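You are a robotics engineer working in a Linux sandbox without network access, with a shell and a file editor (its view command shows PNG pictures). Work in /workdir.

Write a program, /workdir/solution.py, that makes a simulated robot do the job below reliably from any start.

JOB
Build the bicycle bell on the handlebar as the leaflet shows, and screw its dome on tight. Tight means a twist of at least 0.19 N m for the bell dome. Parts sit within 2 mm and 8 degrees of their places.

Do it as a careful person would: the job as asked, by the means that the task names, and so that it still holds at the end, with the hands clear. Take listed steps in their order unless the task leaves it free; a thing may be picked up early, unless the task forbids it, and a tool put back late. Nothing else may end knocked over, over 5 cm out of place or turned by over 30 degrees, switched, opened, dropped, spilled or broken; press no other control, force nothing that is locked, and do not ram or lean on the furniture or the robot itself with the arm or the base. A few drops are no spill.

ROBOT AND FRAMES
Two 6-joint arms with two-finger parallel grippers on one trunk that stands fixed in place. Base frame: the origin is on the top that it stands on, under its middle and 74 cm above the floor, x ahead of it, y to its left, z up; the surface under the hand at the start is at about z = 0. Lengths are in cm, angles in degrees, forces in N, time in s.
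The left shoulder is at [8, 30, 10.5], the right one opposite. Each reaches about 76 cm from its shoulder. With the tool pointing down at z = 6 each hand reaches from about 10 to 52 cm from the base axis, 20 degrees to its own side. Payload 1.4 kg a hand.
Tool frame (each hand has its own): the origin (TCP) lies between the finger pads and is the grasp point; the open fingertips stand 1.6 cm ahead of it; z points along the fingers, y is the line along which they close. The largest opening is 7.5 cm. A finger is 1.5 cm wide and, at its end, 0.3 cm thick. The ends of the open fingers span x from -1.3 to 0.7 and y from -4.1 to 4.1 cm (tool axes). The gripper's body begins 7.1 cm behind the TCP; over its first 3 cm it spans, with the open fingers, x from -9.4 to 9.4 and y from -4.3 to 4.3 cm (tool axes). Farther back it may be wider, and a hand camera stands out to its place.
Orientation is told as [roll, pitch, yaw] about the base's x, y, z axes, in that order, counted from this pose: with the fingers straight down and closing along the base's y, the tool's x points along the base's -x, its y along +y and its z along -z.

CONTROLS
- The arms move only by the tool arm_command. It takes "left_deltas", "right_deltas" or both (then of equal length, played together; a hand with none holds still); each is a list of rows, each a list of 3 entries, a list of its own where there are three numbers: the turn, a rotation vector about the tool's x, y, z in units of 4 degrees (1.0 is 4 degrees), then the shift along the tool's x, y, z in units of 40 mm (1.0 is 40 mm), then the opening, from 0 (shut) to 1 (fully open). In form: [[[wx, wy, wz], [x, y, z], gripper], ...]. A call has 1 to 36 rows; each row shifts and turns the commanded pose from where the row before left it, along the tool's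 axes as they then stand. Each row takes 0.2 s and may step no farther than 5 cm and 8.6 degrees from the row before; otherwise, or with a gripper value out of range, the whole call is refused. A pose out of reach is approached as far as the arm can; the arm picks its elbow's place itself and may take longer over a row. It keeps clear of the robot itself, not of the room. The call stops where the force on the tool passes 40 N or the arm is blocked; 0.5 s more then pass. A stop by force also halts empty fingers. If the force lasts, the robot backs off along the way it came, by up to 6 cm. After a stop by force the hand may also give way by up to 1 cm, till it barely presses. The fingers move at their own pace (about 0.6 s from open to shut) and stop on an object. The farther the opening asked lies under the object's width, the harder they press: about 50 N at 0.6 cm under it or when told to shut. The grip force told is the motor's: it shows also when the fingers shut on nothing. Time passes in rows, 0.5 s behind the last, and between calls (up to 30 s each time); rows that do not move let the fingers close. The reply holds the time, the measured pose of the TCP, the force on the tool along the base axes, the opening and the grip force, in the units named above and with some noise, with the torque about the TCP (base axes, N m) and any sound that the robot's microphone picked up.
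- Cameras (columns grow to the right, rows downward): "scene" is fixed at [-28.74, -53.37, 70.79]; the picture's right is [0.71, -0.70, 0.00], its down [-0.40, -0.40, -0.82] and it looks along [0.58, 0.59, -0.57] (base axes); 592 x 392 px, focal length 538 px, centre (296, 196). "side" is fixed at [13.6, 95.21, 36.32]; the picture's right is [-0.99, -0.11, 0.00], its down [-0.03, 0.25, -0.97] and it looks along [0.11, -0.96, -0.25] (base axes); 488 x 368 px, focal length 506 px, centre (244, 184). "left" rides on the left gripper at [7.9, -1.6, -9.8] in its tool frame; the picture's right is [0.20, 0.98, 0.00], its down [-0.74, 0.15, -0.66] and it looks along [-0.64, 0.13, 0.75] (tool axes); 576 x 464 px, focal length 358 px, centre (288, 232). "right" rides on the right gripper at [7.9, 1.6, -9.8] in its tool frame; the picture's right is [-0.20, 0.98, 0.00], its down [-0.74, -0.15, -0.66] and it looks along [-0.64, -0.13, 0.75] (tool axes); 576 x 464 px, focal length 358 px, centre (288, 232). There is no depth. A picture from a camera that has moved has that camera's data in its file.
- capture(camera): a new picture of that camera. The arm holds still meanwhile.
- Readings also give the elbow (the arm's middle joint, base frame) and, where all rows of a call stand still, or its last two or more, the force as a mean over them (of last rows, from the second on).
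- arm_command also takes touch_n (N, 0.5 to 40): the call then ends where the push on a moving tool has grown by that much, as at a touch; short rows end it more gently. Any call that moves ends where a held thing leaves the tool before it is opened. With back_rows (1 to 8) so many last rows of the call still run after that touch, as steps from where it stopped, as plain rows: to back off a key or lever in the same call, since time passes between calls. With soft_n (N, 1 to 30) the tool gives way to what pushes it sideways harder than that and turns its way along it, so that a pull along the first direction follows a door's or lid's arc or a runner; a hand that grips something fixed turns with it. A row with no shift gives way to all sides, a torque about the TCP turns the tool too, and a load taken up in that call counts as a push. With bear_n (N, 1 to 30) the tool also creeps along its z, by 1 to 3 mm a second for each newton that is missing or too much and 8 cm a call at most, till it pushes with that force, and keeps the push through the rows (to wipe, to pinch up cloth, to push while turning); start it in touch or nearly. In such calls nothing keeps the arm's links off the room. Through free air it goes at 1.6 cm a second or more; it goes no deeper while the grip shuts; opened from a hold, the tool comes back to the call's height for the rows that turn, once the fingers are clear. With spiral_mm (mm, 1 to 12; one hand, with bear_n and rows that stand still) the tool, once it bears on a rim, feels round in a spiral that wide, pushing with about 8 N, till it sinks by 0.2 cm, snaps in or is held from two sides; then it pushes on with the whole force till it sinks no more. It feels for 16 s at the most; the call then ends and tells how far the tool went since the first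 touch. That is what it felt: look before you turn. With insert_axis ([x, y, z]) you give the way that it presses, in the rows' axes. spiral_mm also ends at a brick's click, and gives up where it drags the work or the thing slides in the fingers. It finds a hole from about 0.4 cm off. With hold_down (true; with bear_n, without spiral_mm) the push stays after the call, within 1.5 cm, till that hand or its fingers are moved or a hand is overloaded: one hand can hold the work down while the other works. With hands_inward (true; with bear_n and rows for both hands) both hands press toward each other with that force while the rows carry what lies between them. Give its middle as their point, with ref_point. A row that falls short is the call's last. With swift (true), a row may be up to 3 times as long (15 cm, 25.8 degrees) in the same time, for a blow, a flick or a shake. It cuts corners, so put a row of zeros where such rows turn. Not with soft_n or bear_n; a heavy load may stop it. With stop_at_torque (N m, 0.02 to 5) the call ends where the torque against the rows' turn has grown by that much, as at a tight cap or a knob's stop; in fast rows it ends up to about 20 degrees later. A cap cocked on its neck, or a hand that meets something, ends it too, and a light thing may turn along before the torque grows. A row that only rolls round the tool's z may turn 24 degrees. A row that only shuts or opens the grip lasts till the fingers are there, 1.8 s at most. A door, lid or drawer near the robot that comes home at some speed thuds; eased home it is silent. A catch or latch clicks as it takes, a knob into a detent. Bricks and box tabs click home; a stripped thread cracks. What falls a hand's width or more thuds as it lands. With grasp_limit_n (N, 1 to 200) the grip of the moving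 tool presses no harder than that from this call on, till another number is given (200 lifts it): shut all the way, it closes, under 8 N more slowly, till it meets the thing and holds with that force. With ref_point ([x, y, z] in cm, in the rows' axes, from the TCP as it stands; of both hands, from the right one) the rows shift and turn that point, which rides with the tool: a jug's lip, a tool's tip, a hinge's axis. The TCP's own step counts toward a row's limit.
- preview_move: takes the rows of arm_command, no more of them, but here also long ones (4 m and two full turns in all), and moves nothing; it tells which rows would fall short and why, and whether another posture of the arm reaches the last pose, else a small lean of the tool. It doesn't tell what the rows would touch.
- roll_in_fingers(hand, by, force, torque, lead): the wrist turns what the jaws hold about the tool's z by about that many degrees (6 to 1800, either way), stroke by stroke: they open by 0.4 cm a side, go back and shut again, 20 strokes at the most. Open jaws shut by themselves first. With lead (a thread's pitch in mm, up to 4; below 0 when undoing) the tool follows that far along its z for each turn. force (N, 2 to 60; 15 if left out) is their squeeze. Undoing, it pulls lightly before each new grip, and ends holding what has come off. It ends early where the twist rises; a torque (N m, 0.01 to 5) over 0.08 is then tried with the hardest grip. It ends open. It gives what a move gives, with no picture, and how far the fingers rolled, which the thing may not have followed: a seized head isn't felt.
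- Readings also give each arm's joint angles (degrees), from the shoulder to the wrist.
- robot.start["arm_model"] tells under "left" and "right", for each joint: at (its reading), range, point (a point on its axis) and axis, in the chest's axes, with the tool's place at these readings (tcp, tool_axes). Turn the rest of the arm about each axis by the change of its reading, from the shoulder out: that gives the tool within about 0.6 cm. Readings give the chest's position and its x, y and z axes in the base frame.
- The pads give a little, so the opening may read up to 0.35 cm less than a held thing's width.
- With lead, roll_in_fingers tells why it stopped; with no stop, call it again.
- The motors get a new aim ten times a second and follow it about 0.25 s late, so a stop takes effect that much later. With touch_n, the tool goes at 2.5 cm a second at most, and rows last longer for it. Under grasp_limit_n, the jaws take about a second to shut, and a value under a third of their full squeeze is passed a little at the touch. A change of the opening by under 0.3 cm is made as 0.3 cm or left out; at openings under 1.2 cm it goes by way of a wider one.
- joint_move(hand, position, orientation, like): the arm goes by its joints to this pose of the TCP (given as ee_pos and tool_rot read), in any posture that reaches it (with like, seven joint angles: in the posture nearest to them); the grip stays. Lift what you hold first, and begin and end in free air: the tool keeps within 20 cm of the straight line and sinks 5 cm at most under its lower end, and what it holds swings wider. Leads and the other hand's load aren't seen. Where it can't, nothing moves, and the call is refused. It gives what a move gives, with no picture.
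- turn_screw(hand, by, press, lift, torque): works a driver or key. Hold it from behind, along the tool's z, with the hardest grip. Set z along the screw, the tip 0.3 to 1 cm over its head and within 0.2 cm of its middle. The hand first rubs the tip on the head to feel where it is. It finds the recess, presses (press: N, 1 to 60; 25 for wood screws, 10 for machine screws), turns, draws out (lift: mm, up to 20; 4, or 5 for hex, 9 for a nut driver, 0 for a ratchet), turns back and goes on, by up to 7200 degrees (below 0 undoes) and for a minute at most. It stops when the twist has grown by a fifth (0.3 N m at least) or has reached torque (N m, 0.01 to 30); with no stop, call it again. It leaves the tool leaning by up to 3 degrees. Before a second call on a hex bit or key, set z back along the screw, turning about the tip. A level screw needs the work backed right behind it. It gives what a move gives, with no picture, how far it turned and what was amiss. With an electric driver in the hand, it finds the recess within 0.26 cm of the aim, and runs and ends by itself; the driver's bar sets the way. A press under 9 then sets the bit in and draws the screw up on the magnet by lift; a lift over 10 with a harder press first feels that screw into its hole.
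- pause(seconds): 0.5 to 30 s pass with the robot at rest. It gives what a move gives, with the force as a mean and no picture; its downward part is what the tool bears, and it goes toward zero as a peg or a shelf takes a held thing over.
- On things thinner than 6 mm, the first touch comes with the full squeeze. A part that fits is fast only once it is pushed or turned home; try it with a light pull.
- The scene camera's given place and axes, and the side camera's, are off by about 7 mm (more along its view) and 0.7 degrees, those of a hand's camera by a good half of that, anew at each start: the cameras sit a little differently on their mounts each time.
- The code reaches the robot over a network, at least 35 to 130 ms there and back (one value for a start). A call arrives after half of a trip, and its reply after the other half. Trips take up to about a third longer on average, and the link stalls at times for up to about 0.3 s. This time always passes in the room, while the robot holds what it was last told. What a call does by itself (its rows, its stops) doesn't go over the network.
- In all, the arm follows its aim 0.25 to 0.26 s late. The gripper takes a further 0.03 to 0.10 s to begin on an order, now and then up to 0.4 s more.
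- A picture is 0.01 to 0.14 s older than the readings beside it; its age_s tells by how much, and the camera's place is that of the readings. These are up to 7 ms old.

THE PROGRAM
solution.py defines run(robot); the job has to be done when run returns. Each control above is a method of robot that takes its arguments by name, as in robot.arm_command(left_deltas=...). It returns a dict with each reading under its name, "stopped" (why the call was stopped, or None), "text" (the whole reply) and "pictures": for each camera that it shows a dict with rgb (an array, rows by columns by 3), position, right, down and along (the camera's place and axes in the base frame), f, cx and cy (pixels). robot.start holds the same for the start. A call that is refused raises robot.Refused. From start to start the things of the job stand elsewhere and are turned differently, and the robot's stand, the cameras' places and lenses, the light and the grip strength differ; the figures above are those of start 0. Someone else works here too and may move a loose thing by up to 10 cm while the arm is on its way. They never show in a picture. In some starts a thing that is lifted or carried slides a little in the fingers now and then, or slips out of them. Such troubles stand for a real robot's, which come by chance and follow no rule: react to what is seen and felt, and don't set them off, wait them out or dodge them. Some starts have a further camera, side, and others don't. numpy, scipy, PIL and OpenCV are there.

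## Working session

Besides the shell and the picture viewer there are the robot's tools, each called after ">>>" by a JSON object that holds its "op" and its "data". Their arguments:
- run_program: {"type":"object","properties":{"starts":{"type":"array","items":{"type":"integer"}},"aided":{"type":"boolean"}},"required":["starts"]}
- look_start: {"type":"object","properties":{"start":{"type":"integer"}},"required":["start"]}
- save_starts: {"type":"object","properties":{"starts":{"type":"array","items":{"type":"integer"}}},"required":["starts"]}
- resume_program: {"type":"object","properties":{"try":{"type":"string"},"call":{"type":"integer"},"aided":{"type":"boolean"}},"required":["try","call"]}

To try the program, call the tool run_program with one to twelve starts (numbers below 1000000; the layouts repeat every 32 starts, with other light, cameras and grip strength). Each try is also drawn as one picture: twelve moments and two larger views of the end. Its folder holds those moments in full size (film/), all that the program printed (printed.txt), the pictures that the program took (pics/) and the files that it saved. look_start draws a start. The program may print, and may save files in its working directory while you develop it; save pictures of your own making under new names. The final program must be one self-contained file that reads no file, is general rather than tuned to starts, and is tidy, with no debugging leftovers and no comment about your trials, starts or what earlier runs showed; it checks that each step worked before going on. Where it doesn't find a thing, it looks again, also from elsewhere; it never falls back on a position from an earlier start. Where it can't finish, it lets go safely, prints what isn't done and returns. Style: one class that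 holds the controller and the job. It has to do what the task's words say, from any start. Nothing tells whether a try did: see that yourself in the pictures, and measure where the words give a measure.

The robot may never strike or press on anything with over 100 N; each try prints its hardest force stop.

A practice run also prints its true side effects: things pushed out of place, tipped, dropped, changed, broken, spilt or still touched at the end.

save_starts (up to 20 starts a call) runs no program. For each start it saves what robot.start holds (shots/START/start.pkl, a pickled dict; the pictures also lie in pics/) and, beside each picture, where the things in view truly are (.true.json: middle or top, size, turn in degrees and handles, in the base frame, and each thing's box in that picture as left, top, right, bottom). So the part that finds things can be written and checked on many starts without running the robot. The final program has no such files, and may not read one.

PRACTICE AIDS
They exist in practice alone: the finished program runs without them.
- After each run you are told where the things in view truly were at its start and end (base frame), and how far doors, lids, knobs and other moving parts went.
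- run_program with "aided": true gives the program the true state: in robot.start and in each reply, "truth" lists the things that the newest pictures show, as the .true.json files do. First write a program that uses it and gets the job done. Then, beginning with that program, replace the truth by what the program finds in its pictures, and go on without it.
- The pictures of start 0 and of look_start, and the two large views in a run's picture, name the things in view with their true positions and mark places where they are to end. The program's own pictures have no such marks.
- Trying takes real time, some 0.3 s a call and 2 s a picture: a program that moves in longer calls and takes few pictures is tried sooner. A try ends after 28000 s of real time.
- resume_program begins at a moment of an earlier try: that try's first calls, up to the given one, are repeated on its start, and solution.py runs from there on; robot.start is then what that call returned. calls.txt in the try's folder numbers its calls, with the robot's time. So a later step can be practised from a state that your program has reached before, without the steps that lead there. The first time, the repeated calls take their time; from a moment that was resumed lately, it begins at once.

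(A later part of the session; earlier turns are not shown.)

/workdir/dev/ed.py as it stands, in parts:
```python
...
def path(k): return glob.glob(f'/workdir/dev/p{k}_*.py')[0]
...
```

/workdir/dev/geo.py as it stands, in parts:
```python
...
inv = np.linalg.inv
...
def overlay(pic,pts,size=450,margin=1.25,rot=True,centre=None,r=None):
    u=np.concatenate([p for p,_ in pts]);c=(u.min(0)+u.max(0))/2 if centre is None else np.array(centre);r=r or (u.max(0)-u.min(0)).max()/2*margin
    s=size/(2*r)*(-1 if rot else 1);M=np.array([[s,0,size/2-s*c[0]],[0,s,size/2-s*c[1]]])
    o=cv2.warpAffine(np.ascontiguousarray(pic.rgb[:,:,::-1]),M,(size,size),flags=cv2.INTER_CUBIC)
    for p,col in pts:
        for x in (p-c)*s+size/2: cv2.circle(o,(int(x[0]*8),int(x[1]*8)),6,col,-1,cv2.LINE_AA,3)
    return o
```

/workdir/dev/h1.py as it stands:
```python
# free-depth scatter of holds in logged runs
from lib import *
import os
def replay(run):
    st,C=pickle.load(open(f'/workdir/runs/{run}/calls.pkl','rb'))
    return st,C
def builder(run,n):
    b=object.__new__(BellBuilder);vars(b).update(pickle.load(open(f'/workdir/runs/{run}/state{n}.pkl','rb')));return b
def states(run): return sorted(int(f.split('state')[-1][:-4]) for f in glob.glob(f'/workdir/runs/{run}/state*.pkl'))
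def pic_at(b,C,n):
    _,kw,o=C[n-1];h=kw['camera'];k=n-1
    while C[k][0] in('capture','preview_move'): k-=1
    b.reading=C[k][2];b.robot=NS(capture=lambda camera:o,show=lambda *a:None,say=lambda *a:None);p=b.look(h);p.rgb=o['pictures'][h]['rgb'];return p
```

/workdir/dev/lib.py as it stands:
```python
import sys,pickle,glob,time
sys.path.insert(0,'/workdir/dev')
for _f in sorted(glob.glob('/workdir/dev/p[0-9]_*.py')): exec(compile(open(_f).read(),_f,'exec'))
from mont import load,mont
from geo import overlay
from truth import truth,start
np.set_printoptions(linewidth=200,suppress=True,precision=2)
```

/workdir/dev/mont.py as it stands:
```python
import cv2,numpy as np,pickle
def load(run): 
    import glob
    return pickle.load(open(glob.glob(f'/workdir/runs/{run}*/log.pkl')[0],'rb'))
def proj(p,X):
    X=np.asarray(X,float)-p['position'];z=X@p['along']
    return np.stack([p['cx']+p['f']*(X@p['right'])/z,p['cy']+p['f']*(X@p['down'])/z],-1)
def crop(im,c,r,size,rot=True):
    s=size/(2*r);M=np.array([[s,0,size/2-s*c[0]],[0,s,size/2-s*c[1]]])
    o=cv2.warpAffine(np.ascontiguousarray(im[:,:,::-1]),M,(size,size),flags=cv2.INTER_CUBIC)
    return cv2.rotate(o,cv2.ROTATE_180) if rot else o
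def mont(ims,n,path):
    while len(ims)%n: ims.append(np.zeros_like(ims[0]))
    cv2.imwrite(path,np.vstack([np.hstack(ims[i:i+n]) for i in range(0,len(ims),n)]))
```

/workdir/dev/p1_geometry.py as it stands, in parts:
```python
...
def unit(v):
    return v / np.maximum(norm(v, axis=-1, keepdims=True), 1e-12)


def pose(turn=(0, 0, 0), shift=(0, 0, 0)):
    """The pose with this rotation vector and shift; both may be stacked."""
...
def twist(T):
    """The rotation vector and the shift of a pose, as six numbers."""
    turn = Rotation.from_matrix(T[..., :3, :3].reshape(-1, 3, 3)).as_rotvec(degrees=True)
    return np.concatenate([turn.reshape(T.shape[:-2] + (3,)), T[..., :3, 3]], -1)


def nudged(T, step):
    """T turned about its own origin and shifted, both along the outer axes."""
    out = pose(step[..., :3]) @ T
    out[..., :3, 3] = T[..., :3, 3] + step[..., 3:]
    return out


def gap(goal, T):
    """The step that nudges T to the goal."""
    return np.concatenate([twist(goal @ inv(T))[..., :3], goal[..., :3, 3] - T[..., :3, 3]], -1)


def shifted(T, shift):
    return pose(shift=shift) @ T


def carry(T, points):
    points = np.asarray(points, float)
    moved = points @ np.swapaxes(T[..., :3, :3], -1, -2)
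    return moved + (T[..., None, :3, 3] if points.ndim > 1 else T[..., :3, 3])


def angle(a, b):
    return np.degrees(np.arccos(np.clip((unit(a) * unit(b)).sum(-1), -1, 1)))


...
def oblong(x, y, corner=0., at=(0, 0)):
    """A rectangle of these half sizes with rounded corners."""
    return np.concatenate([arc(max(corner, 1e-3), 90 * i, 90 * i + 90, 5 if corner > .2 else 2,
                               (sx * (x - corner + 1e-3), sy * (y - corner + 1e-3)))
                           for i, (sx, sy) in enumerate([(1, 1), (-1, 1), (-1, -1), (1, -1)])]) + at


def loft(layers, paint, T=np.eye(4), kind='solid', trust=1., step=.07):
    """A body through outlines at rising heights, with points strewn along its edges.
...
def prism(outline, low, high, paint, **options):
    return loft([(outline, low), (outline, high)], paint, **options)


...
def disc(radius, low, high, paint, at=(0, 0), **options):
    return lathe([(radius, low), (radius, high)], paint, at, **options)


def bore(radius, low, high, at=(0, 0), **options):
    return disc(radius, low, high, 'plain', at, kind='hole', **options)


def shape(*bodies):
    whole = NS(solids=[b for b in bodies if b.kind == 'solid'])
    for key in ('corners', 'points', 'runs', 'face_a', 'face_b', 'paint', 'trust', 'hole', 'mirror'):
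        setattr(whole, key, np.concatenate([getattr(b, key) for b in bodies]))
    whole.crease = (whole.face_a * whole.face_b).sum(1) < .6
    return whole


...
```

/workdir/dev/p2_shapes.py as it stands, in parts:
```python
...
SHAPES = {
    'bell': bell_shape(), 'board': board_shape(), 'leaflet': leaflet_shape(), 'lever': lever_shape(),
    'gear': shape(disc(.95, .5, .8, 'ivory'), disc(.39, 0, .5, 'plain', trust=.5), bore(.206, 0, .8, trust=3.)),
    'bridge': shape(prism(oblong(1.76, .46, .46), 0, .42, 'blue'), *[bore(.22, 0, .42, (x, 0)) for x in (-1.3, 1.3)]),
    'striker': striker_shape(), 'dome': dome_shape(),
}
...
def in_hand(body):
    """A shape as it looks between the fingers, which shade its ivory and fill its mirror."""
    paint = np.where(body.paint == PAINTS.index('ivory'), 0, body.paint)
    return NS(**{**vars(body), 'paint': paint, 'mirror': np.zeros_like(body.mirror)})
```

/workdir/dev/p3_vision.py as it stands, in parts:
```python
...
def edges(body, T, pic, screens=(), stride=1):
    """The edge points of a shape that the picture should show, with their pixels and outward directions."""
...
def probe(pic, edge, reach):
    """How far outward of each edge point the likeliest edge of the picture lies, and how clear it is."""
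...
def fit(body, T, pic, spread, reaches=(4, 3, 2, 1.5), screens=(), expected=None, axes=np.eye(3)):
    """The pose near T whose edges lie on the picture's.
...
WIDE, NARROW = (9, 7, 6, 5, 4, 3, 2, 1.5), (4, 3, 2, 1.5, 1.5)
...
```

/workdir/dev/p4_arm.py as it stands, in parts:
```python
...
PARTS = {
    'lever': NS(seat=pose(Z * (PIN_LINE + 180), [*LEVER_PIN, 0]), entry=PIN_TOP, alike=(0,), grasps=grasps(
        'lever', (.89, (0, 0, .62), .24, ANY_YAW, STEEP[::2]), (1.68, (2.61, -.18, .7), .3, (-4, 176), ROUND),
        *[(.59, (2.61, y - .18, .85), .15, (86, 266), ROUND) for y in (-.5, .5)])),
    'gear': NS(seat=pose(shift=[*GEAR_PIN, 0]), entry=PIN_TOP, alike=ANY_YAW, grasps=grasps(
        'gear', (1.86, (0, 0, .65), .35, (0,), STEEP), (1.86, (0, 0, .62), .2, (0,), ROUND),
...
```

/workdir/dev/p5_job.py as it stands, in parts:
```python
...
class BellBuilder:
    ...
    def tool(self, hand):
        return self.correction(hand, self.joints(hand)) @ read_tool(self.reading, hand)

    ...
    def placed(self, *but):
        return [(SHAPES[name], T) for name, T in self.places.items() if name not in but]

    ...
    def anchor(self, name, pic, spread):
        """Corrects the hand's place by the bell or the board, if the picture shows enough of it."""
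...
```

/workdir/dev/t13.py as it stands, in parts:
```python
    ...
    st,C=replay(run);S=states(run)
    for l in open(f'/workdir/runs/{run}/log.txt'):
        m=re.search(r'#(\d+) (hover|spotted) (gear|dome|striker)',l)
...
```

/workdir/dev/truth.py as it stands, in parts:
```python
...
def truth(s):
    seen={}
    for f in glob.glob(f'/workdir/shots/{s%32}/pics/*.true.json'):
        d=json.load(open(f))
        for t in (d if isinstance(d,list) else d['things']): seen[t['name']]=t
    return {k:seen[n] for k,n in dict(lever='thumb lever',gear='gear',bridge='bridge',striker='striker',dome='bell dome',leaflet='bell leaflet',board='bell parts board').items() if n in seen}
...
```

View /tmp/a.png

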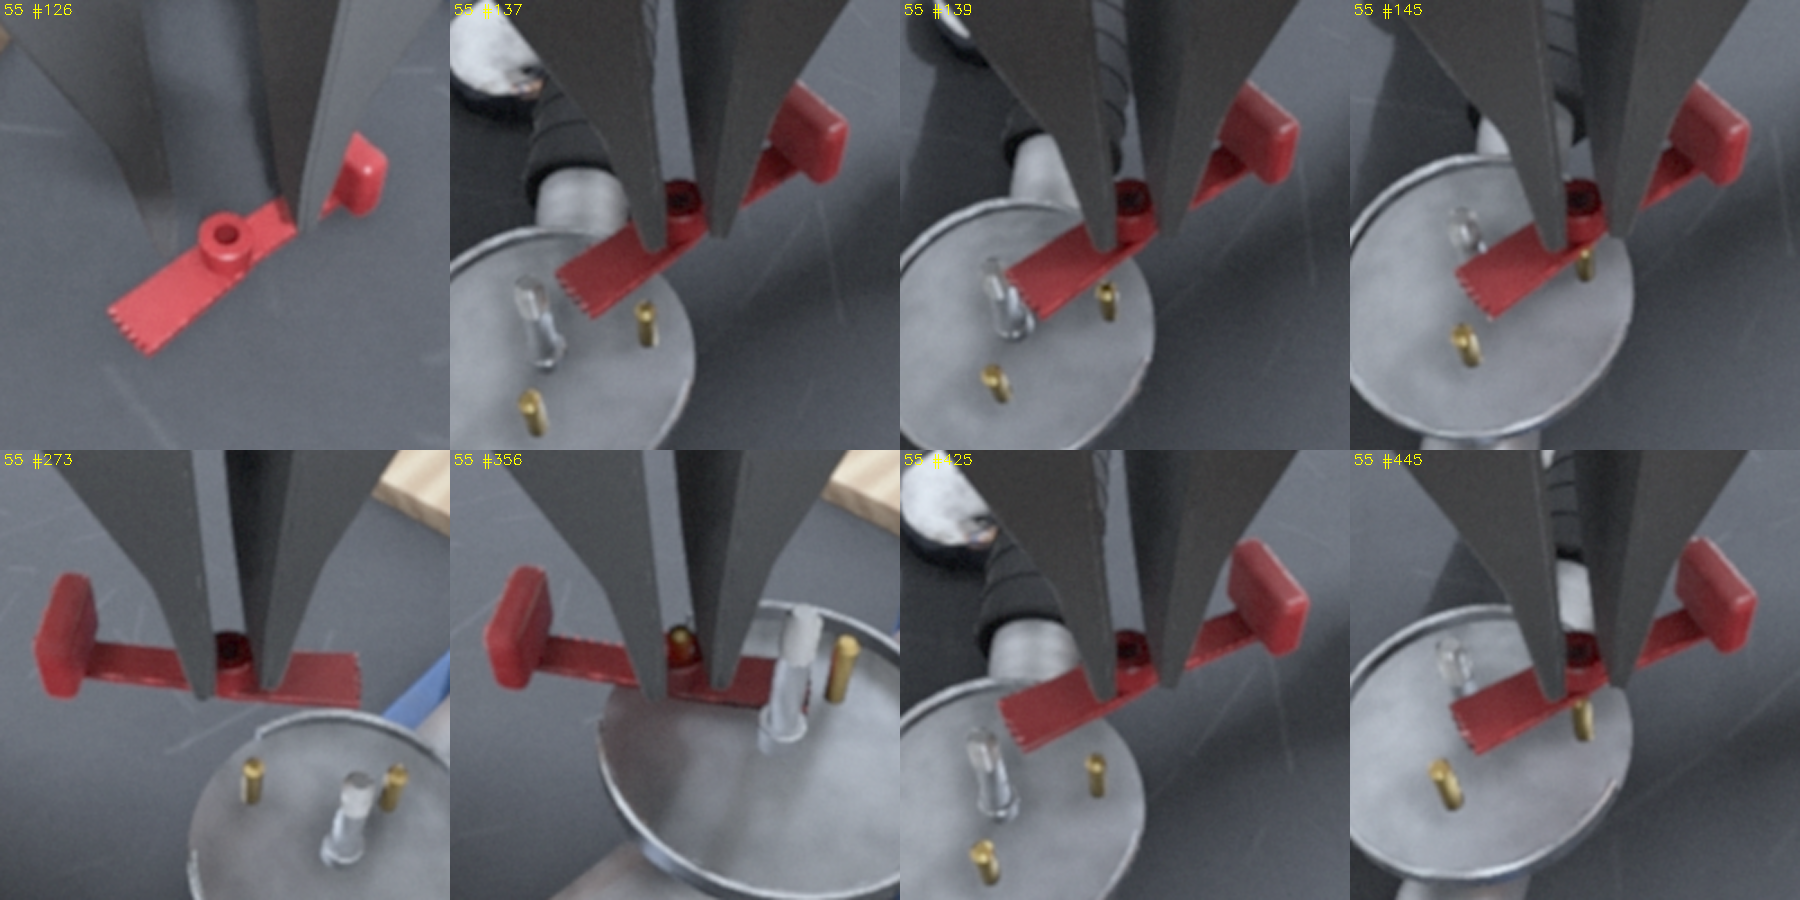

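```bash
cd /workdir/dev; cat truth.py; cat > /tmp/v.py <<'EOF'
from lib import *
for s in range(32):
    t=truth(s)
    t=t if isinstance(t,dict) else {x['name']:x for x in t}
    print(s,[(k[:6],v.get('size')) for k,v in t.items() if k in('thumb lever','gear','bridge','striker','bell dome')])
print(t['thumb lever'])
EOF
./py /tmp/v.py; cat geo.py | grep -n "def overlay" -A14
```

```text
import json,glob,pickle,numpy as np
def truth(s):
    seen={}
    for f in glob.glob(f'/workdir/shots/{s%32}/pics/*.true.json'):
        d=json.load(open(f))
        for t in (d if isinstance(d,list) else d['things']): seen[t['name']]=t
    return {k:seen[n] for k,n in dict(lever='thumb lever',gear='gear',bridge='bridge',striker='striker',dome='bell dome',leaflet='bell leaflet',board='bell parts board').items() if n in seen}
def start(s): return pickle.load(open(f'/workdir/shots/{s}/start.pkl','rb'))
0 [('gear', [1.9, 1.9, 0.8]), ('bridge', [3.5, 0.9, 0.5]), ('strike', [4.3, 1.2, 1.4])]
1 [('gear', [1.9, 1.9, 0.8]), ('bridge', [3.5, 0.9, 0.5]), ('strike', [4.3, 1.2, 1.4])]
2 [('gear', [1.9, 1.9, 0.8]), ('bridge', [3.5, 0.9, 0.5]), ('strike', [4.3, 1.2, 1.4])]
3 [('gear', [1.9, 1.9, 0.8]), ('bridge', [3.5, 0.9, 0.5]), ('strike', [4.3, 1.2, 1.4])]
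4 [('gear', [1.9, 1.9, 0.8]), ('bridge', [3.5, 0.9, 0.5]), ('strike', [4.3, 1.2, 1.4])]
5 [('gear', [1.9, 1.9, 0.8]), ('bridge', [3.5, 0.9, 0.5]), ('strike', [4.3, 1.2, 1.4])]
6 [('bridge', [3.5, 0.9, 0.5]), ('strike', [4.3, 1.2, 1.4])]
7 [('gear', [1.9, 1.9, 0.8]), ('bridge', [3.5, 0.9, 0.5]), ('strike', [4.3, 1.2, 1.4])]
8 [('gear', [1.9, 1.9, 0.8]), ('bridge', [3.5, 0.9, 0.5]), ('strike', [4.3, 1.2, 1.4])]
9 [('gear', [1.9, 1.9, 0.8]), ('bridge', [3.5, 0.9, 0.5]), ('strike', [4.3, 1.2, 1.4])]
10 [('gear', [1.9, 1.9, 0.8]), ('bridge', [3.5, 0.9, 0.5]), ('strike', [4.3, 1.2, 1.4])]
11 [('gear', [1.9, 1.9, 0.8]), ('bridge', [3.5, 0.9, 0.5]), ('strike', [4.3, 1.2, 1.4])]
12 [('gear', [1.9, 1.9, 0.8]), ('bridge', [3.5, 0.9, 0.5]), ('strike', [4.3, 1.2, 1.4])]
13 [('gear', [1.9, 1.9, 0.8]), ('bridge', [3.5, 0.9, 0.5]), ('strike', [4.3, 1.2, 1.4])]
14 [('gear', [1.9, 1.9, 0.8]), ('bridge', [3.5, 0.9, 0.5]), ('strike', [4.3, 1.2, 1.4])]
15 [('gear', [1.9, 1.9, 0.8]), ('bridge', [3.5, 0.9, 0.5]), ('strike', [4.3, 1.2, 1.4])]
16 [('gear', [1.9, 1.9, 0.8]), ('bridge', [3.5, 0.9, 0.5]), ('strike', [4.3, 1.2, 1.4])]
17 [('gear', [1.9, 1.9, 0.8]), ('bridge', [3.5, 0.9, 0.5]), ('strike', [4.3, 1.2, 1.4])]
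18 [('gear', [1.9, 1.9, 0.8]), ('bridge', [3.5, 0.9, 0.5]), ('strike', [4.3, 1.2, 1.4])]
19 [('gear', [1.9, 1.9, 0.8]), ('bridge', [3.5, 0.9, 0.5]), ('strike', [4.3, 1.2, 1.4])]
20 [('gear', [1.9, 1.9, 0.8]), ('bridge', [3.5, 0.9, 0.5]), ('strike', [4.3, 1.2, 1.4])]
21 [('gear', [1.9, 1.9, 0.8]), ('bridge', [3.5, 0.9, 0.5]), ('strike', [4.3, 1.2, 1.4])]
22 [('gear', [1.9, 1.9, 0.8]), ('bridge', [3.5, 0.9, 0.5]), ('strike', [4.3, 1.2, 1.4])]
23 [('gear', [1.9, 1.9, 0.8]), ('bridge', [3.5, 0.9, 0.5]), ('strike', [4.3, 1.2, 1.4])]
24 [('gear', [1.9, 1.9, 0.8]), ('bridge', [3.5, 0.9, 0.5])]
25 [('gear', [1.9, 1.9, 0.8]), ('bridge', [3.5, 0.9, 0.5]), ('strike', [4.3, 1.2, 1.4])]
26 [('gear', [1.9, 1.9, 0.8]), ('bridge', [3.5, 0.9, 0.5]), ('strike', [4.3, 1.2, 1.4])]
27 [('gear', [1.9, 1.9, 0.8]), ('bridge', [3.5, 0.9, 0.5]), ('strike', [4.3, 1.2, 1.4])]
28 [('gear', [1.9, 1.9, 0.8]), ('bridge', [3.5, 0.9, 0.5]), ('strike', [4.3, 1.2, 1.4])]
29 [('gear', [1.9, 1.9, 0.8]), ('bridge', [3.5, 0.9, 0.5]), ('strike', [4.3, 1.2, 1.4])]
30 [('gear', [1.9, 1.9, 0.8]), ('bridge', [3.5, 0.9, 0.5]), ('strike', [4.3, 1.2, 1.4])]
31 [('gear', [1.9, 1.9, 0.8]), ('bridge', [3.5, 0.9, 0.5]), ('strike', [4.3, 1.2, 1.4])]
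80:def overlay(pic,pts,size=450,margin=1.25,rot=True,centre=None,r=None):
81-    u=np.concatenate([p for p,_ in pts]);c=(u.min(0)+u.max(0))/2 if centre is None else np.array(centre);r=r or (u.max(0)-u.min(0)).max()/2*margin
82-    s=size/(2*r)*(-1 if rot else 1);M=np.array([[s,0,size/2-s*c[0]],[0,s,size/2-s*c[1]]])
83-    o=cv2.warpAffine(np.ascontiguousarray(pic.rgb[:,:,::-1]),M,(size,size),flags=cv2.INTER_CUBIC)
84-    for p,col in pts:
85-        for x in (p-c)*s+size/2: cv2.circle(o,(int(x[0]*8),int(x[1]*8)),6,col,-1,cv2.LINE_AA,3)
86-    return oTraceback (most recent call last):
  File "/tmp/v.py", line 6, in <module>
    print(t['thumb lever'])
          ~^^^^^^^^^^^^^^^
KeyError: 'thumb lever'
```

```bash
cd /workdir/dev; cat > /tmp/v.py <<'EOF'
from h1 import *
print([truth(s).get('lever',{}).get('size') for s in range(32)]);print(truth(0)['lever'])
run='032_start55';st,C=replay(run)
b=builder(run,150);held=b.arms['right'].held
ims=[]
for n in (137,145):
    pic=pic_at(b,C,n);body=in_hand(SHAPES['lever'])
    T0=pic.tool@held.T
    ray=unit((T0-pic.T)[:3,3]);ax=pic.tool[:3,:3]
    print([t for t in C[n-1][2]['truth'] if 'lever' in t['name']])
    for d in (0,-.3,-.6,-.9):
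        T=shifted(T0,ray*d)
        # axes along the ray
        A=np.array([unit(np.cross(ax[:,1],ray)),ax[:,1],ray]).T;A[:,1]=np.cross(A[:,2],A[:,0])
        f=max((fit(body,T@pose(Y*k),pic,[8,8,8,.3,.3,.01],WIDE,[],T,A) for k in (-8,0,8)),key=lambda f:f.match)
        print(n,d,f.match,twist(f.T)[:3],twist(inv(pic.tool)@f.T)[3:],angle(f.T[:3,2],Z))
        ims.append(overlay(pic,[(edges(body,f.T,pic,stride=2).pixels,(0,255,0))],450))
cv2.imwrite('/tmp/a.png',np.vstack([np.hstack(ims[:4]),np.hstack(ims[4:])]))
EOF
./py /tmp/v.py
```

```text
[[4.2, 4.7, 1.4], [4.2, 4.7, 1.4], [4.2, 4.7, 1.4], [4.2, 4.7, 1.4], [4.2, 4.7, 1.4], [4.2, 4.7, 1.4], [4.2, 4.7, 1.4], [4.2, 4.7, 1.4], [4.2, 4.7, 1.4], [4.2, 4.7, 1.4], [4.2, 4.7, 1.4], [4.2, 4.7, 1.4], [4.2, 4.7, 1.4], [4.2, 4.7, 1.4], [4.2, 4.7, 1.4], [4.2, 4.7, 1.4], [4.2, 4.7, 1.4], [4.2, 4.7, 1.4], [4.2, 4.7, 1.4], [4.2, 4.7, 1.4], [4.2, 4.7, 1.4], [4.2, 4.7, 1.4], [4.2, 4.7, 1.4], [4.2, 4.7, 1.4], [4.2, 4.7, 1.4], [4.2, 4.7, 1.4], [4.2, 4.7, 1.4], [4.2, 4.7, 1.4], [4.2, 4.7, 1.4], [4.2, 4.7, 1.4], [4.2, 4.7, 1.4], [4.2, 4.7, 1.4]]
{'name': 'thumb lever', 'centre': [39.3, -10.0, 0.7], 'size': [4.2, 4.7, 1.4], 'yaw': 24.0, 'tilt': 0, 'foot_top_z': [0.0, 1.4]}
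[{'name': 'thumb lever', 'centre': [27.5, -17.0, 11.4], 'size': [4.2, 4.7, 1.4], 'yaw': -91.0, 'tilt': 0, 'foot_top_z': [10.6, 12.1]}]
137 0 0.5709727532115537 [  -4.01   -4.74 -140.88] [-0.4  -0.07  2.43] 4.755799516565949
137 -0.3 0.47438887610648467 [  -0.03   -0.32 -139.06] [-0.23 -0.02  2.19] 0.25116416488290727
137 -0.6 0.4049145646096446 [   2.47    4.37 -137.29] [-0.05  0.01  1.95] 3.902338518791516
137 -0.9 0.3044596171765101 [   6.02    5.29 -135.29] [0.12 0.06 1.7 ] 6.279265656605509
[{'name': 'thumb lever', 'centre': [28.1, -16.6, 10.1], 'size': [4.2, 4.7, 1.4], 'yaw': -87.0, 'tilt': 7, 'foot_top_z': [9.1, 11.2]}]
145 0 0.5557637756365712 [  -1.8     3.12 -139.61] [-0.38 -0.05  2.44] 2.774867688106143
145 -0.3 0.5184928076924917 [   3.92    6.33 -137.22] [-0.2  -0.01  2.21] 5.78393854586022
145 -0.6 0.44801638337109034 [   5.87   13.75 -134.89] [-0.03  0.    1.96] 11.711527887927977
145 -0.9 0.3452999262723108 [  10.19   15.68 -132.31] [0.15 0.05 1.72] 14.78282085160188
```

View /tmp/a.png

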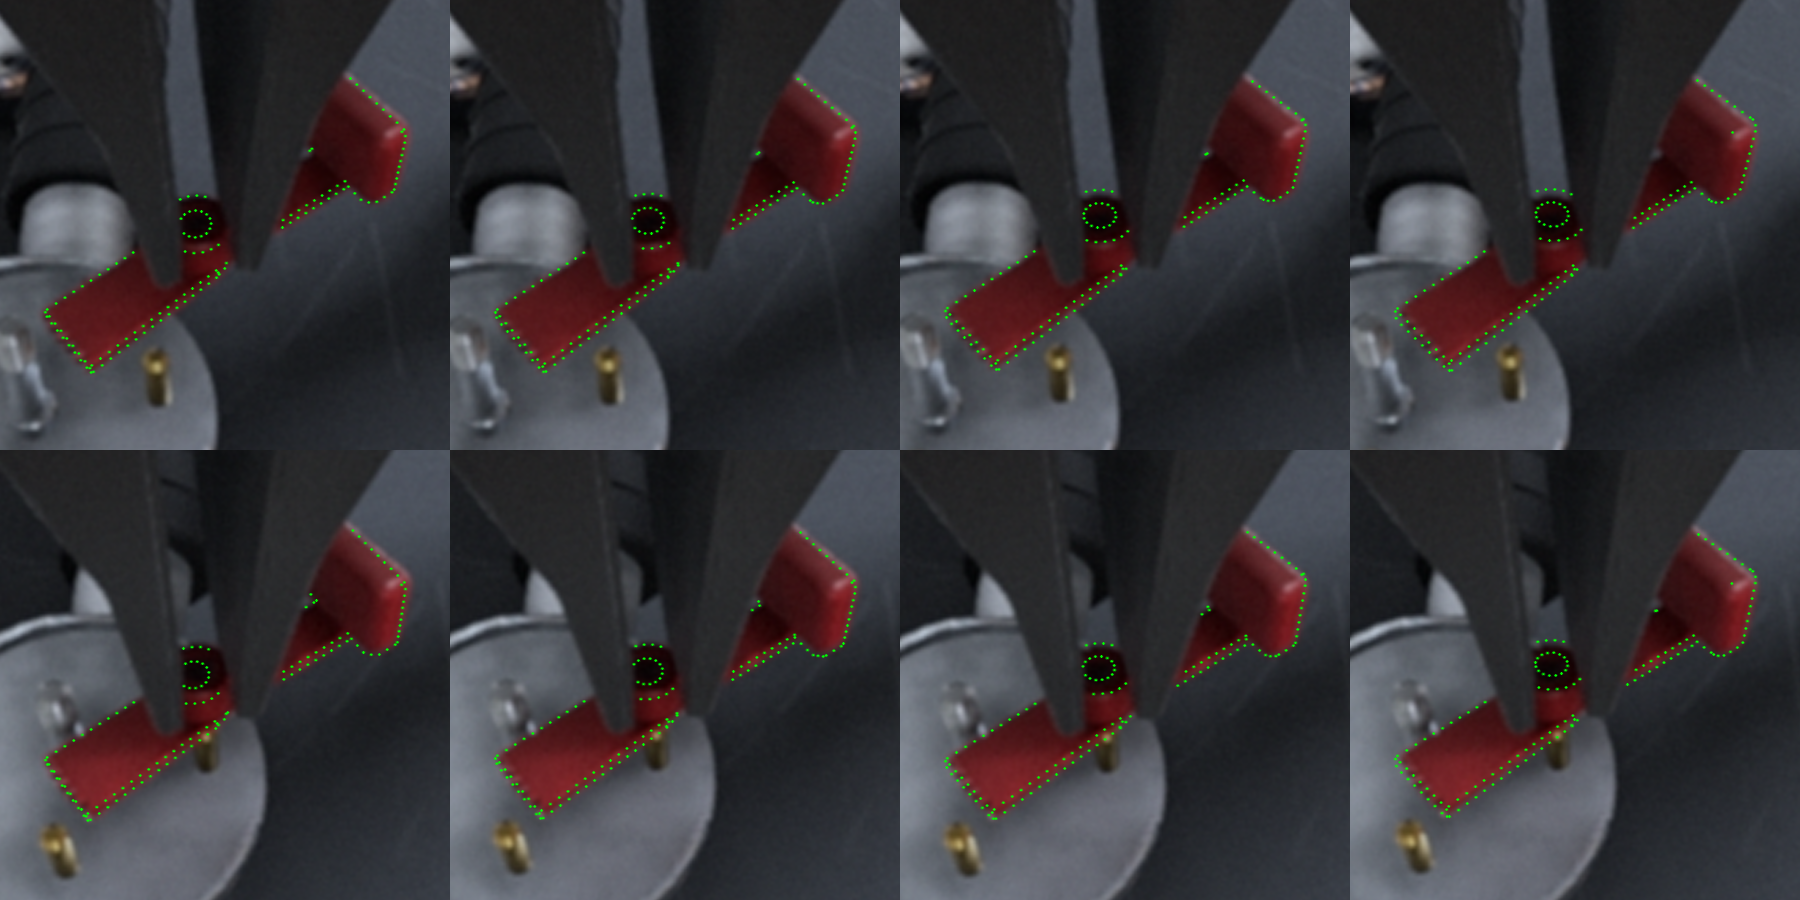

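```bash
cd /workdir/dev; cat shape.py | head -70; grep -n "inspect lever" ../runs/02[6-9]*/log.txt ../runs/032*/log.txt | awk '$5>0.4' | cut -c1-150; grep -n "close lever" ../runs/02[6-9]*/log.txt ../runs/032*/log.txt | cut -c1-150 | wc -l
```

```text
"""offline joint fit of shape parameters and view poses"""
import sys;sys.path.insert(0,'/workdir/dev')
import geo
from geo import *
from mont import load,mont
import pickle
def search(pic,e,reach):
    if not hasattr(pic,'F'): pic.F=cv2.GaussianBlur(np.sqrt(pic.rgb.astype(np.float32)+4),(0,0),.6)
    t=np.arange(-reach-.5,reach+.51,.25)
    tang=e.n[:,::-1]*[1,-1]
    pr=sum(sample(pic.F,e.u[:,None]+t[None,:,None]*e.n[:,None]+a*tang[:,None]) for a in(-.7,0,.7))/3
    g=np.linalg.norm(pr[:,4:]-pr[:,:-4],axis=2);t=t[2:-2]
    pk=np.zeros(g.shape,bool);pk[:,1:-1]=(g[:,1:-1]>=g[:,2:])&(g[:,1:-1]>g[:,:-2])
    sc=np.where(pk,np.minimum(g,2.5)*np.exp(-.5*(t/(reach*.6))**2),0)
    j=np.clip(sc.argmax(1),2,len(t)-3);i=np.arange(len(j))
    a,b,c=g[i,j-2],g[i,j],g[i,j+2]
    d=t[j]+.5*np.clip(.5*(a-c)/np.minimum(a-2*b+c,-1e-6),-.5,.5)
    return d,np.clip(b/1.0,0,1)**2*(sc.max(1)>.15)
def fit(build,par,free,views,reaches,prior=None,select=None):
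    for reach in reaches:
        counts=[];geo.FREEZE=lambda c:(counts.append(c),c)[1]
        m=build(par);dP=[]
        for k in free:
            it=iter(counts);geo.FREEZE=lambda c:next(it)
            dP.append((build({**par,k:par[k]+1e-3}).P-m.P)/1e-3)
        geo.FREEZE=None
        n=len(free)+6*len(views);H=np.eye(n)*1e-2;g=np.zeros(n);H[:len(free),:len(free)]+=np.eye(len(free))*10;tot=[]
        for vi,v in enumerate(views):
            e=edges(m,v.pic,v.T,getattr(v,'screens',()));d,w=search(v.pic,e,reach)
            w=w/(1+(d/(reach*.3))**2)*e.weight
            if select: w=w*select(m,e)
            P=carry(v.T,m.P[e.k]);G=np.c_[e.n,-(e.n*P[:,:2]).sum(1)/P[:,2]]*v.pic.f/P[:,2:]@v.T[:3,:3]
            J=np.c_[np.array([(G*x[e.k]).sum(1) for x in dP]).reshape(len(free),len(P)).T,np.radians(np.cross(m.P[e.k],G)),G]
            ix=np.r_[:len(free),len(free)+6*vi:len(free)+6*vi+6]
            H[np.ix_(ix,ix)]+=J.T@(J*w[:,None]);g[ix]+=J.T@(w*d);v.rms=np.sqrt((w*d*d).sum()/w.sum());v.e=e;v.d=d;v.w=w;tot.append(v.rms)
            H[ix[-6:-3],ix[-6:-3]]+=reach**2*.3
        x=np.linalg.solve(H,g)
        for i,k in enumerate(free): par[k]+=x[i]
        for vi,v in enumerate(views): y=x[len(free)+6*vi:][:6];v.T=v.T@pose(y[:3],y[3:])
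    print('rms',np.round(tot,2));print({k:round(float(par[k]),3) for k in free})
    return build(par)
def show(m,views,n,path='/workdir/v/a.png',size=450):
    mont([overlay(v.pic,[(edges(m,v.pic,v.T,getattr(v,'screens',())).u[::1],(0,255,0))],size) for v in views],n,path)
def coarse(m,v,span=40):
    """slide the edge set over the picture"""
    e=edges(m,v.pic,v.T);F=cv2.GaussianBlur(np.sqrt(v.pic.rgb.astype(np.float32)+4),(0,0),1.5)
    gx,gy=cv2.Sobel(F,-1,1,0)/8,cv2.Sobel(F,-1,0,1)/8;best=(-1,);c=e.u.mean(0);k=slice(None,None,max(1,len(e.u)//300))
    sh=np.mgrid[-span:span+1:2,-span:span+1:2].reshape(2,-1).T
    for s in(.88,.91,.94,.97,1,1.03,1.06,1.1):
        u=((e.u[k]-c)*s+c)[None]+sh[:,None]
        sc=np.minimum(np.linalg.norm(sample(gx,u)*e.n[k][None,:,:1]+sample(gy,u)*e.n[k][None,:,1:],axis=2),.7).mean(1)
        if sc.max()>best[0]: best=(sc.max(),s,sh[sc.argmax()])
    _,s,sh=best;C=carry(v.T,m.P[e.k]).mean(0);z=C[2]/s;C2=np.r_[(pixels(v.pic,C)+sh-v.pic.centre)/v.pic.f*z,z]
    v.T=pose(shift=C2-C)@v.T
../runs/026_start59/log.txt:34: 530.2 #357 inspect lever [0.75 0.81] 0.3 [ 1.    2.69 -0.83  0.    0.    0.01]
../runs/027_start65/log.txt:49: 171.6 #111 inspect lever [0.76 0.81] 0.87 [-2.89  4.69  0.   -0.03 -0.03 -0.1 ]
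../runs/027_start65/log.txt:290: 805.5 #612 inspect lever [0.83 0.89] 0.25 [-0.68  2.78 -0.07 -0.01 -0.02  0.02]
../runs/027_start66/log.txt:27: 106.2 #65 inspect lever [0.73 0.74] 0.68 [-1.67  4.48  0.33 -0.01 -0.02  0.04]
../runs/027_start67/log.txt:159: 376.5 #273 inspect lever [0.65 0.76] 0.66 [-2.9   5.09  6.6  -0.08 -0.22  0.16]
../runs/027_start68/log.txt:47: 159.5 #104 inspect lever [0.73 0.77] 0.82 [-2.74  4.66 -1.06 -0.05 -0.04 -0.06]
../runs/027_start69/log.txt:34: 111.6 #72 inspect lever [0.76 0.77] 0.86 [-2.92  4.94  2.77 -0.05 -0.02 -0.06]
../runs/027_start69/log.txt:246: 685.5 #490 inspect lever [0.75 0.29] 0.28 [ -3.28   2.15 -28.55   0.    -0.01  -0.04]
../runs/027_start70/log.txt:31: 106.5 #69 inspect lever [0.74 0.75] 0.86 [-1.71  5.55  1.42 -0.03  0.   -0.02]
../runs/027_start70/log.txt:293: 764.2 #569 inspect lever [0.82 0.89] 0.29 [ 1.5   1.36 -1.24 -0.04 -0.05  0.13]
../runs/028_start66/log.txt:29: 111.3 #69 inspect lever 0.77 0.74 [ 1.37 -5.19  1.11  0.01  0.02 -0.  ]
../runs/028_start66/log.txt:94: 231.2 #182 inspect lever 0.72 0.51 [ 0.75 -3.38  1.62  0.01  0.02  0.01]
../runs/028_start66/log.txt:158: 490.9 #354 inspect lever 0.79 0.33 [ 0.96 -1.96  0.17  0.01  0.01 -0.07]
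../runs/028_start69/log.txt:73: 197.2 #150 inspect lever 0.71 0.73 [ 1.33 -4.02 -0.64  0.02  0.03  0.01]
../runs/028_start69/log.txt:177: 354.5 #324 inspect lever 0.81 0.48 [ 1.   -2.65 -4.08 -0.01  0.   -0.03]
../runs/028_start69/log.txt:185: 377.6 #341 inspect lever 0.71 0.65 [ 0.31 -2.4   1.62 -0.    0.01  0.07]
../runs/028_start69/log.txt:267: 673.9 #543 inspect lever 0.79 0.25 [ 0.78 -1.87 -0.89  0.    0.01 -0.05]
../runs/029_start67/log.txt:46: 151.7 #102 inspect lever 0.62 0.9 [ 2.89 -3.6   0.57  0.03 -0.    0.17]
../runs/029_start67/log.txt:109: 264.2 #211 inspect lever 0.72 0.48 [ 0.36 -2.45 -1.78 -0.03  0.02 -0.01]
../runs/029_start68/log.txt:50: 155.8 #107 inspect lever 0.73 0.69 [ 1.85 -3.79 -1.51  0.02  0.02 -0.01]
../runs/029_start68/log.txt:286: 560.9 #511 inspect lever 0.81 0.6 [ 1.49 -1.91 -3.31  0.02  0.02  0.09]
../runs/029_start68/log.txt:353: 851.7 #713 inspect lever 0.79 0.25 [ 0.71 -1.35 -3.58  0.01  0.01 -0.13]
../runs/029_start68/log.txt:361: 868.8 #729 inspect lever 0.78 0.42 [ 0.67 -1.55 -0.23 -0.    0.    0.02]
../runs/029_start72/log.txt:48: 151.0 #118 inspect lever 0.73 0.66 [ 1.15 -3.53 -1.42  0.01  0.02 -0.04]
../runs/029_start74/log.txt:61: 138.8 #118 inspect lever 0.67 0.74 [-0.2  -3.85 -4.73  0.    0.01 -0.06]
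../runs/029_start74/log.txt:70: 168.1 #142 inspect lever 0.55 0.84 [ 1.74 -3.56  1.68  0.02  0.    0.09]
../runs/029_start74/log.txt:202: 378.5 #375 inspect lever 0.79 0.49 [ 0.96 -3.   -1.43 -0.01  0.01 -0.01]
../runs/029_start74/log.txt:278: 671.5 #561 inspect lever 0.86 0.23 [ 1.61 -2.27 -0.57  0.01  0.01 -0.04]
../runs/032_start32/log.txt:64: 116.7 #80 inspect lever 0.73 0.86 [ 2.23 -4.11 -1.26  0.03  0.01  0.06]
../runs/032_start32/log.txt:124: 215.0 #165 inspect lever 0.75 0.49 [ 1.26 -2.53 -2.55 -0.02  0.   -0.05]
../runs/032_start32/log.txt:280: 680.8 #448 inspect lever 0.74 0.26 [ 0.49 -2.   -1.05  0.    0.01 -0.05]
../runs/032_start41/log.txt:77: 179.2 #119 inspect lever 0.8 0.89 [ 3.1  -4.87 -0.04  0.03 -0.    0.13]
../runs/032_start41/log.txt:142: 285.0 #214 inspect lever 0.82 0.47 [ 1.15 -2.14  0.06  0.01  0.02 -0.06]
../runs/032_start55/log.txt:96: 255.8 #161 inspect lever 0.0 0.83 [ 0.51 -1.06 78.93 -0.   -0.01  0.59]
../runs/032_start55/log.txt:98: 261.1 #163 inspect lever 0.01 1.0 [ 0.52 -0.47 61.82 -0.   -0.    0.73]
../runs/032_start55/log.txt:100: 264.4 #165 inspect lever 0.0 1.0 [-2.13  2.85 -3.21  0.01  0.01  1.43]
../runs/032_start55/log.txt:102: 267.7 #167 inspect lever 0.0 1.0 [-0.49 -0.7  63.36 -0.01  0.    0.7 ]
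../runs/032_start55/log.txt:105: 270.5 #170 inspect lever 0.0 1.0 [-0.51 -0.66 63.54 -0.01  0.    0.72]
../runs/032_start55/log.txt:107: 274.9 #172 inspect lever 0.01 1.0 [ 0.06 -0.09 21.42 -0.    0.    1.16]
../runs/032_start55/log.txt:109: 278.2 #174 inspect lever 0.0 1.0 [-0.01  1.3  -6.04  0.01 -0.01  1.45]
../runs/032_start55/log.txt:111: 282.3 #176 inspect lever 0.01 0.69 [-0.34 -0.37 44.07 -0.    0.   -0.1 ]
../runs/032_start55/log.txt:300: 628.7 #501 inspect lever 0.56 0.85 [ 2.68 -3.35  1.18  0.03  0.01  0.05]
../runs/032_start55/log.txt:380: 768.3 #629 inspect lever 0.5 0.45 [ 0.69 -2.03  2.62  0.01  0.02 -0.14]
../runs/032_start55/log.txt:460:1038.1 #800 inspect lever 0.53 0.36 [ 1.36 -0.64  2.05  0.01  0.01 -0.3 ]
32
```

```bash
cd /workdir/dev; cat > l2.py <<'EOF'
from h1 import *
import re
V=[]
for run in sorted(os.listdir('/workdir/runs')):
    if not re.match(r'02[89]|032',run) or not os.path.exists(f'/workdir/runs/{run}/calls.pkl'): continue
    st,C=replay(run);S=states(run);log=open(f'/workdir/runs/{run}/log.txt').read()
    if len(C)<max(S): continue
    for kind,pat in (('seat',r'#(\d+) inspect lever 0.[5-9]'),('hold',r'#(\d+) hold lever')):
        k=0
        for n in map(int,re.findall(pat,log)):
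            s=n-1 if kind=='seat' else n
            if s not in S: continue
            b=builder(run,s);b.say=lambda *a:None
            pic=pic_at(b,C,n)
            if kind=='seat':
                if 'lever' not in b.places or 'gear' in b.seated: continue
                b.anchor('bell',pic,[.5,.5,1,.5,.5,.5]);T=b.places['bell']@PARTS['lever'].seat
                f=fit(in_hand(SHAPES['lever']),T,pic,[5,5,10,.02,.02,.05],WIDE,b.placed('lever'));scr=b.placed('lever')
            else:
                if not b.arms[pic.hand].held or b.arms[pic.hand].held.name!='lever' or k>1: continue
                T=pic.tool@b.arms[pic.hand].held.T;scr=b.placed('leaflet','board');k+=1
                f=fit(in_hand(SHAPES['lever']),T,pic,[8,8,8,.5,.5,.5],WIDE,scr)
            V.append(NS(run=run,n=n,kind=kind,pic=pic,T=f.T,E=T,scr=scr));print(run,n,kind,round(f.match,2),gap(f.T,T))
pickle.dump(V,open('/tmp/levers.pkl','wb'))
c=carry(PARTS['lever'].seat,SHAPES['lever'].corners);print(c.max(0)-c.min(0))
EOF
./py l2.py
```

```text
028_start66 69 seat 0.79 [ 1.14 -6.3   0.8   0.01  0.02 -0.01]
028_start66 55 hold 0.62 [-2.77  1.99  2.34 -0.23  0.08 -0.31]
028_start69 150 seat 0.73 [ 1.71 -5.57 -1.46  0.02  0.03 -0.  ]
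028_start69 109 hold 0.57 [ 0.4   0.39 -0.55 -0.3   0.15 -0.42]
028_start69 136 hold 0.55 [ 0.41  0.54  0.09 -0.05  0.03 -0.07]
029_start67 102 seat 0.63 [ 2.5  -3.88  0.55  0.03  0.03  0.09]
029_start67 88 hold 0.71 [-2.47 -0.4   0.17 -0.01  0.17 -0.31]
029_start68 107 seat 0.75 [ 2.27 -4.84 -2.08  0.01  0.02 -0.02]
029_start68 93 hold 0.55 [-0.94  0.64  0.18 -0.18  0.08 -0.26]
029_start72 118 seat 0.73 [ 1.37 -5.36 -2.09  0.02  0.02 -0.03]
029_start72 103 hold 0.53 [-0.6   0.26 -0.15 -0.18  0.09 -0.27]
029_start74 118 seat 0.68 [-0.33 -5.48 -3.96  0.    0.02 -0.04]
029_start74 57 hold 0.66 [-1.12  2.69 -2.43  0.05 -0.2  -0.22]
029_start74 79 hold 0.64 [ 0.22  2.53 -1.7  -0.04  0.24  0.22]
032_start32 80 seat 0.75 [ 2.39 -4.88 -0.86  0.04 -0.    0.04]
032_start32 64 hold 0.77 [-0.65  0.79 -0.65  0.01 -0.05 -0.07]
032_start41 119 seat 0.81 [ 2.83 -5.41 -0.2   0.03  0.02  0.08]
032_start41 105 hold 0.81 [-0.56 -0.06 -0.    0.    0.1  -0.14]
032_start55 501 seat 0.58 [ 2.81 -5.04  1.91  0.03  0.    0.03]
032_start55 150 hold 0.57 [ 2.09  0.99  0.2  -0.01  0.08  0.12]
032_start55 281 hold 0.52 [-0.35  1.5   1.18 -0.07  0.04 -0.09]
[4.63 4.22 1.36]
```

```bash
cd /workdir/dev; cat > l3.py <<'EOF'
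from lib import *
V=pickle.load(open('/tmp/levers.pkl','rb'))
P=dict(end=2.13,we=.505,wh=.456,th=.2,wa=.35,px=2.617,py=0.,hx=.294,hy=.838,z0=.03,z1=1.36,hr=.446,hh=.77,br=.209,bend=-4.,cut=.08,skew=0.,ta=.2,za=0.,ys=0.)
def build(p):
    p=NS(**p);bend=pose([0,0,p.bend])
    pad=[(oblong(p.hx-cut,p.hy-cut,.12-cut+.02,(p.px,p.py)),z) for cut,z in((p.cut,p.z0),(0,p.z0+p.cut),(0,p.z1-p.cut),(p.cut,p.z1))]
    return in_hand(shape(prism(np.array([(-p.end-p.skew,-p.we+p.ys),(0,-p.wh),(0,p.wh),(-p.end+p.skew,p.we+p.ys)]),0,p.th,'red'),prism(oblong(1.2,p.wa,at=(1.2,0)),p.za,p.ta,'red',T=bend),loft(pad,'red',T=bend),disc(p.hr,0,p.hh,'red'),bore(p.br,0,p.hh)))
free=[k for k in P if k not in('ys','py')]
for it,reach in enumerate((3,2,2,1.5,1.5,1.5)):
    m=build(P);D=[]
    for k in free:
        for e in(1e-4,-1e-4):
            m2=build({**P,k:P[k]+e})
            if m2.points.shape==m.points.shape: break
        D.append((m2.points-m.points)/e)
    nf=len(free);N=nf+6*len(V);H=np.zeros((N,N));g=np.zeros(N);H[:nf,:nf]+=np.diag([1 if k=='bend' else 100 for k in free]);rms=[]
    for i,v in enumerate(V):
        e=edges(m,v.T,v.pic,v.scr);loc=carry(inv(v.T),e.points);k=norm(loc[:,None]-m.points[None],axis=2).argmin(1)
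        miss,clear=probe(v.pic,e,reach);w=e.weight*clear/(1+(miss/(.1*reach**2+.4))**2)/2
        seen=carry(inv(v.pic.T),e.points);G=(np.c_[e.normals,-(e.normals*seen[:,:2]).sum(1)/seen[:,2]]*v.pic.f/seen[:,2:])@v.pic.T[:3,:3].T
        J=np.c_[np.array([((G@v.T[:3,:3])*d[k]).sum(1) for d in D]).T,np.radians(np.cross(e.points-v.T[:3,3],G)),G]
        ix=np.r_[:nf,nf+6*i:nf+6*i+6];H[np.ix_(ix,ix)]+=J.T@(J*w[:,None]);g[ix]+=J.T@(w*miss)
        s=1/np.square([5,5,10,.005,.005,.02] if v.kind=='seat' else [5,5,5,.5,.5,.5]);H[ix[-6:],ix[-6:]]+=s;g[ix[-6:]]+=s*gap(v.E,v.T);rms.append(np.sqrt((w*miss**2).sum()/w.sum()));v.e=e;v.miss=miss;v.w=w
    x=np.linalg.solve(H,g)
    for i,k in enumerate(free): P[k]+=x[i]
    for i,v in enumerate(V): v.T=nudged(v.T,x[nf+6*i:][:6])
    print(np.mean(rms),{k:round(float(P[k]),3) for k in free})
m=build(P)
for v in V: print(v.run,v.kind,round(fit(m,v.T,v.pic,[1,1,1,.01,.01,.01],(2,1.5),v.scr).match,2),gap(v.T,v.E))
mont([overlay(NS(rgb=((v.pic.rgb/255)**.7*255).astype(np.uint8)),[(edges(m,v.T,v.pic,v.scr,stride=2).pixels,(0,255,0))],600) for v in [V[i] for i in(14,15,16,17,18,6)]],3,'/tmp/a.png')
EOF
./py l3.py
```

```text
0.5241515477617804 {'end': 2.158, 'we': 0.502, 'wh': 0.445, 'th': 0.189, 'wa': 0.35, 'px': 2.577, 'hx': 0.293, 'hy': 0.841, 'z0': 0.069, 'z1': 1.372, 'hr': 0.429, 'hh': 0.752, 'br': 0.218, 'bend': -4.157, 'cut': 0.078, 'skew': -0.007, 'ta': 0.193, 'za': 0.018}
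0.4025823233469344 {'end': 2.164, 'we': 0.5, 'wh': 0.439, 'th': 0.195, 'wa': 0.349, 'px': 2.573, 'hx': 0.293, 'hy': 0.84, 'z0': 0.08, 'z1': 1.37, 'hr': 0.425, 'hh': 0.747, 'br': 0.216, 'bend': -4.183, 'cut': 0.073, 'skew': -0.007, 'ta': 0.197, 'za': 0.021}
0.3980139421307732 {'end': 2.17, 'we': 0.499, 'wh': 0.437, 'th': 0.198, 'wa': 0.349, 'px': 2.571, 'hx': 0.292, 'hy': 0.84, 'z0': 0.087, 'z1': 1.367, 'hr': 0.423, 'hh': 0.743, 'br': 0.216, 'bend': -4.208, 'cut': 0.067, 'skew': -0.006, 'ta': 0.199, 'za': 0.023}
0.34666023267851864 {'end': 2.173, 'we': 0.498, 'wh': 0.434, 'th': 0.202, 'wa': 0.348, 'px': 2.57, 'hx': 0.292, 'hy': 0.839, 'z0': 0.09, 'z1': 1.367, 'hr': 0.422, 'hh': 0.743, 'br': 0.215, 'bend': -4.266, 'cut': 0.064, 'skew': -0.005, 'ta': 0.202, 'za': 0.024}
0.3439797356015206 {'end': 2.176, 'we': 0.499, 'wh': 0.433, 'th': 0.203, 'wa': 0.348, 'px': 2.57, 'hx': 0.292, 'hy': 0.839, 'z0': 0.091, 'z1': 1.369, 'hr': 0.421, 'hh': 0.741, 'br': 0.214, 'bend': -4.29, 'cut': 0.063, 'skew': -0.004, 'ta': 0.204, 'za': 0.025}
0.34019167224946045 {'end': 2.179, 'we': 0.499, 'wh': 0.433, 'th': 0.203, 'wa': 0.348, 'px': 2.57, 'hx': 0.292, 'hy': 0.839, 'z0': 0.092, 'z1': 1.368, 'hr': 0.421, 'hh': 0.741, 'br': 0.214, 'bend': -4.319, 'cut': 0.061, 'skew': -0.002, 'ta': 0.204, 'za': 0.024}
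028_start66 seat 0.78 [ 1.7  -5.73  1.27 -0.   -0.    0.  ]
028_start66 hold 0.68 [-1.59  2.06  2.16 -0.18  0.04 -0.24]
028_start69 seat 0.75 [ 1.81 -4.65 -0.66  0.    0.    0.  ]
028_start69 hold 0.6 [ 0.57  0.52 -0.07 -0.21  0.06 -0.27]
028_start69 hold 0.59 [ 0.37  0.57  0.4  -0.03 -0.02 -0.02]
029_start67 seat 0.64 [ 1.4  -4.1   0.93 -0.    0.    0.04]
029_start67 hold 0.73 [-1.45 -1.58  0.06 -0.03  0.03 -0.12]
029_start68 seat 0.76 [ 2.13 -4.06 -1.27  0.    0.   -0.01]
029_start68 hold 0.62 [-0.92  0.61  0.29 -0.19  0.04 -0.26]
029_start72 seat 0.77 [ 1.71 -4.08 -1.15  0.    0.   -0.01]
029_start72 hold 0.58 [-0.37  0.4   0.08 -0.17  0.04 -0.23]
029_start74 seat 0.65 [-2.7  -5.85 -4.91 -0.    0.   -0.03]
029_start74 hold 0.68 [-1.15  1.75 -1.97  0.01 -0.21 -0.21]
029_start74 hold 0.64 [ 0.15  1.88 -1.41 -0.08  0.23  0.23]
032_start32 seat 0.7 [ 3.67 -3.47 -0.99  0.   -0.    0.05]
032_start32 hold 0.78 [-0.29  0.44 -0.43 -0.02 -0.03 -0.01]
032_start41 seat 0.8 [ 2.47 -5.63 -0.01  0.    0.    0.03]
032_start41 hold 0.82 [ 0.65 -0.88  0.05 -0.02 -0.07  0.07]
032_start55 seat 0.58 [ 4.07 -2.65  1.08  0.   -0.    0.04]
032_start55 hold 0.57 [ 2.9  -0.84  0.99 -0.05  0.07  0.16]
032_start55 hold 0.58 [ 0.15  2.58  1.91 -0.11  0.   -0.1 ]
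```

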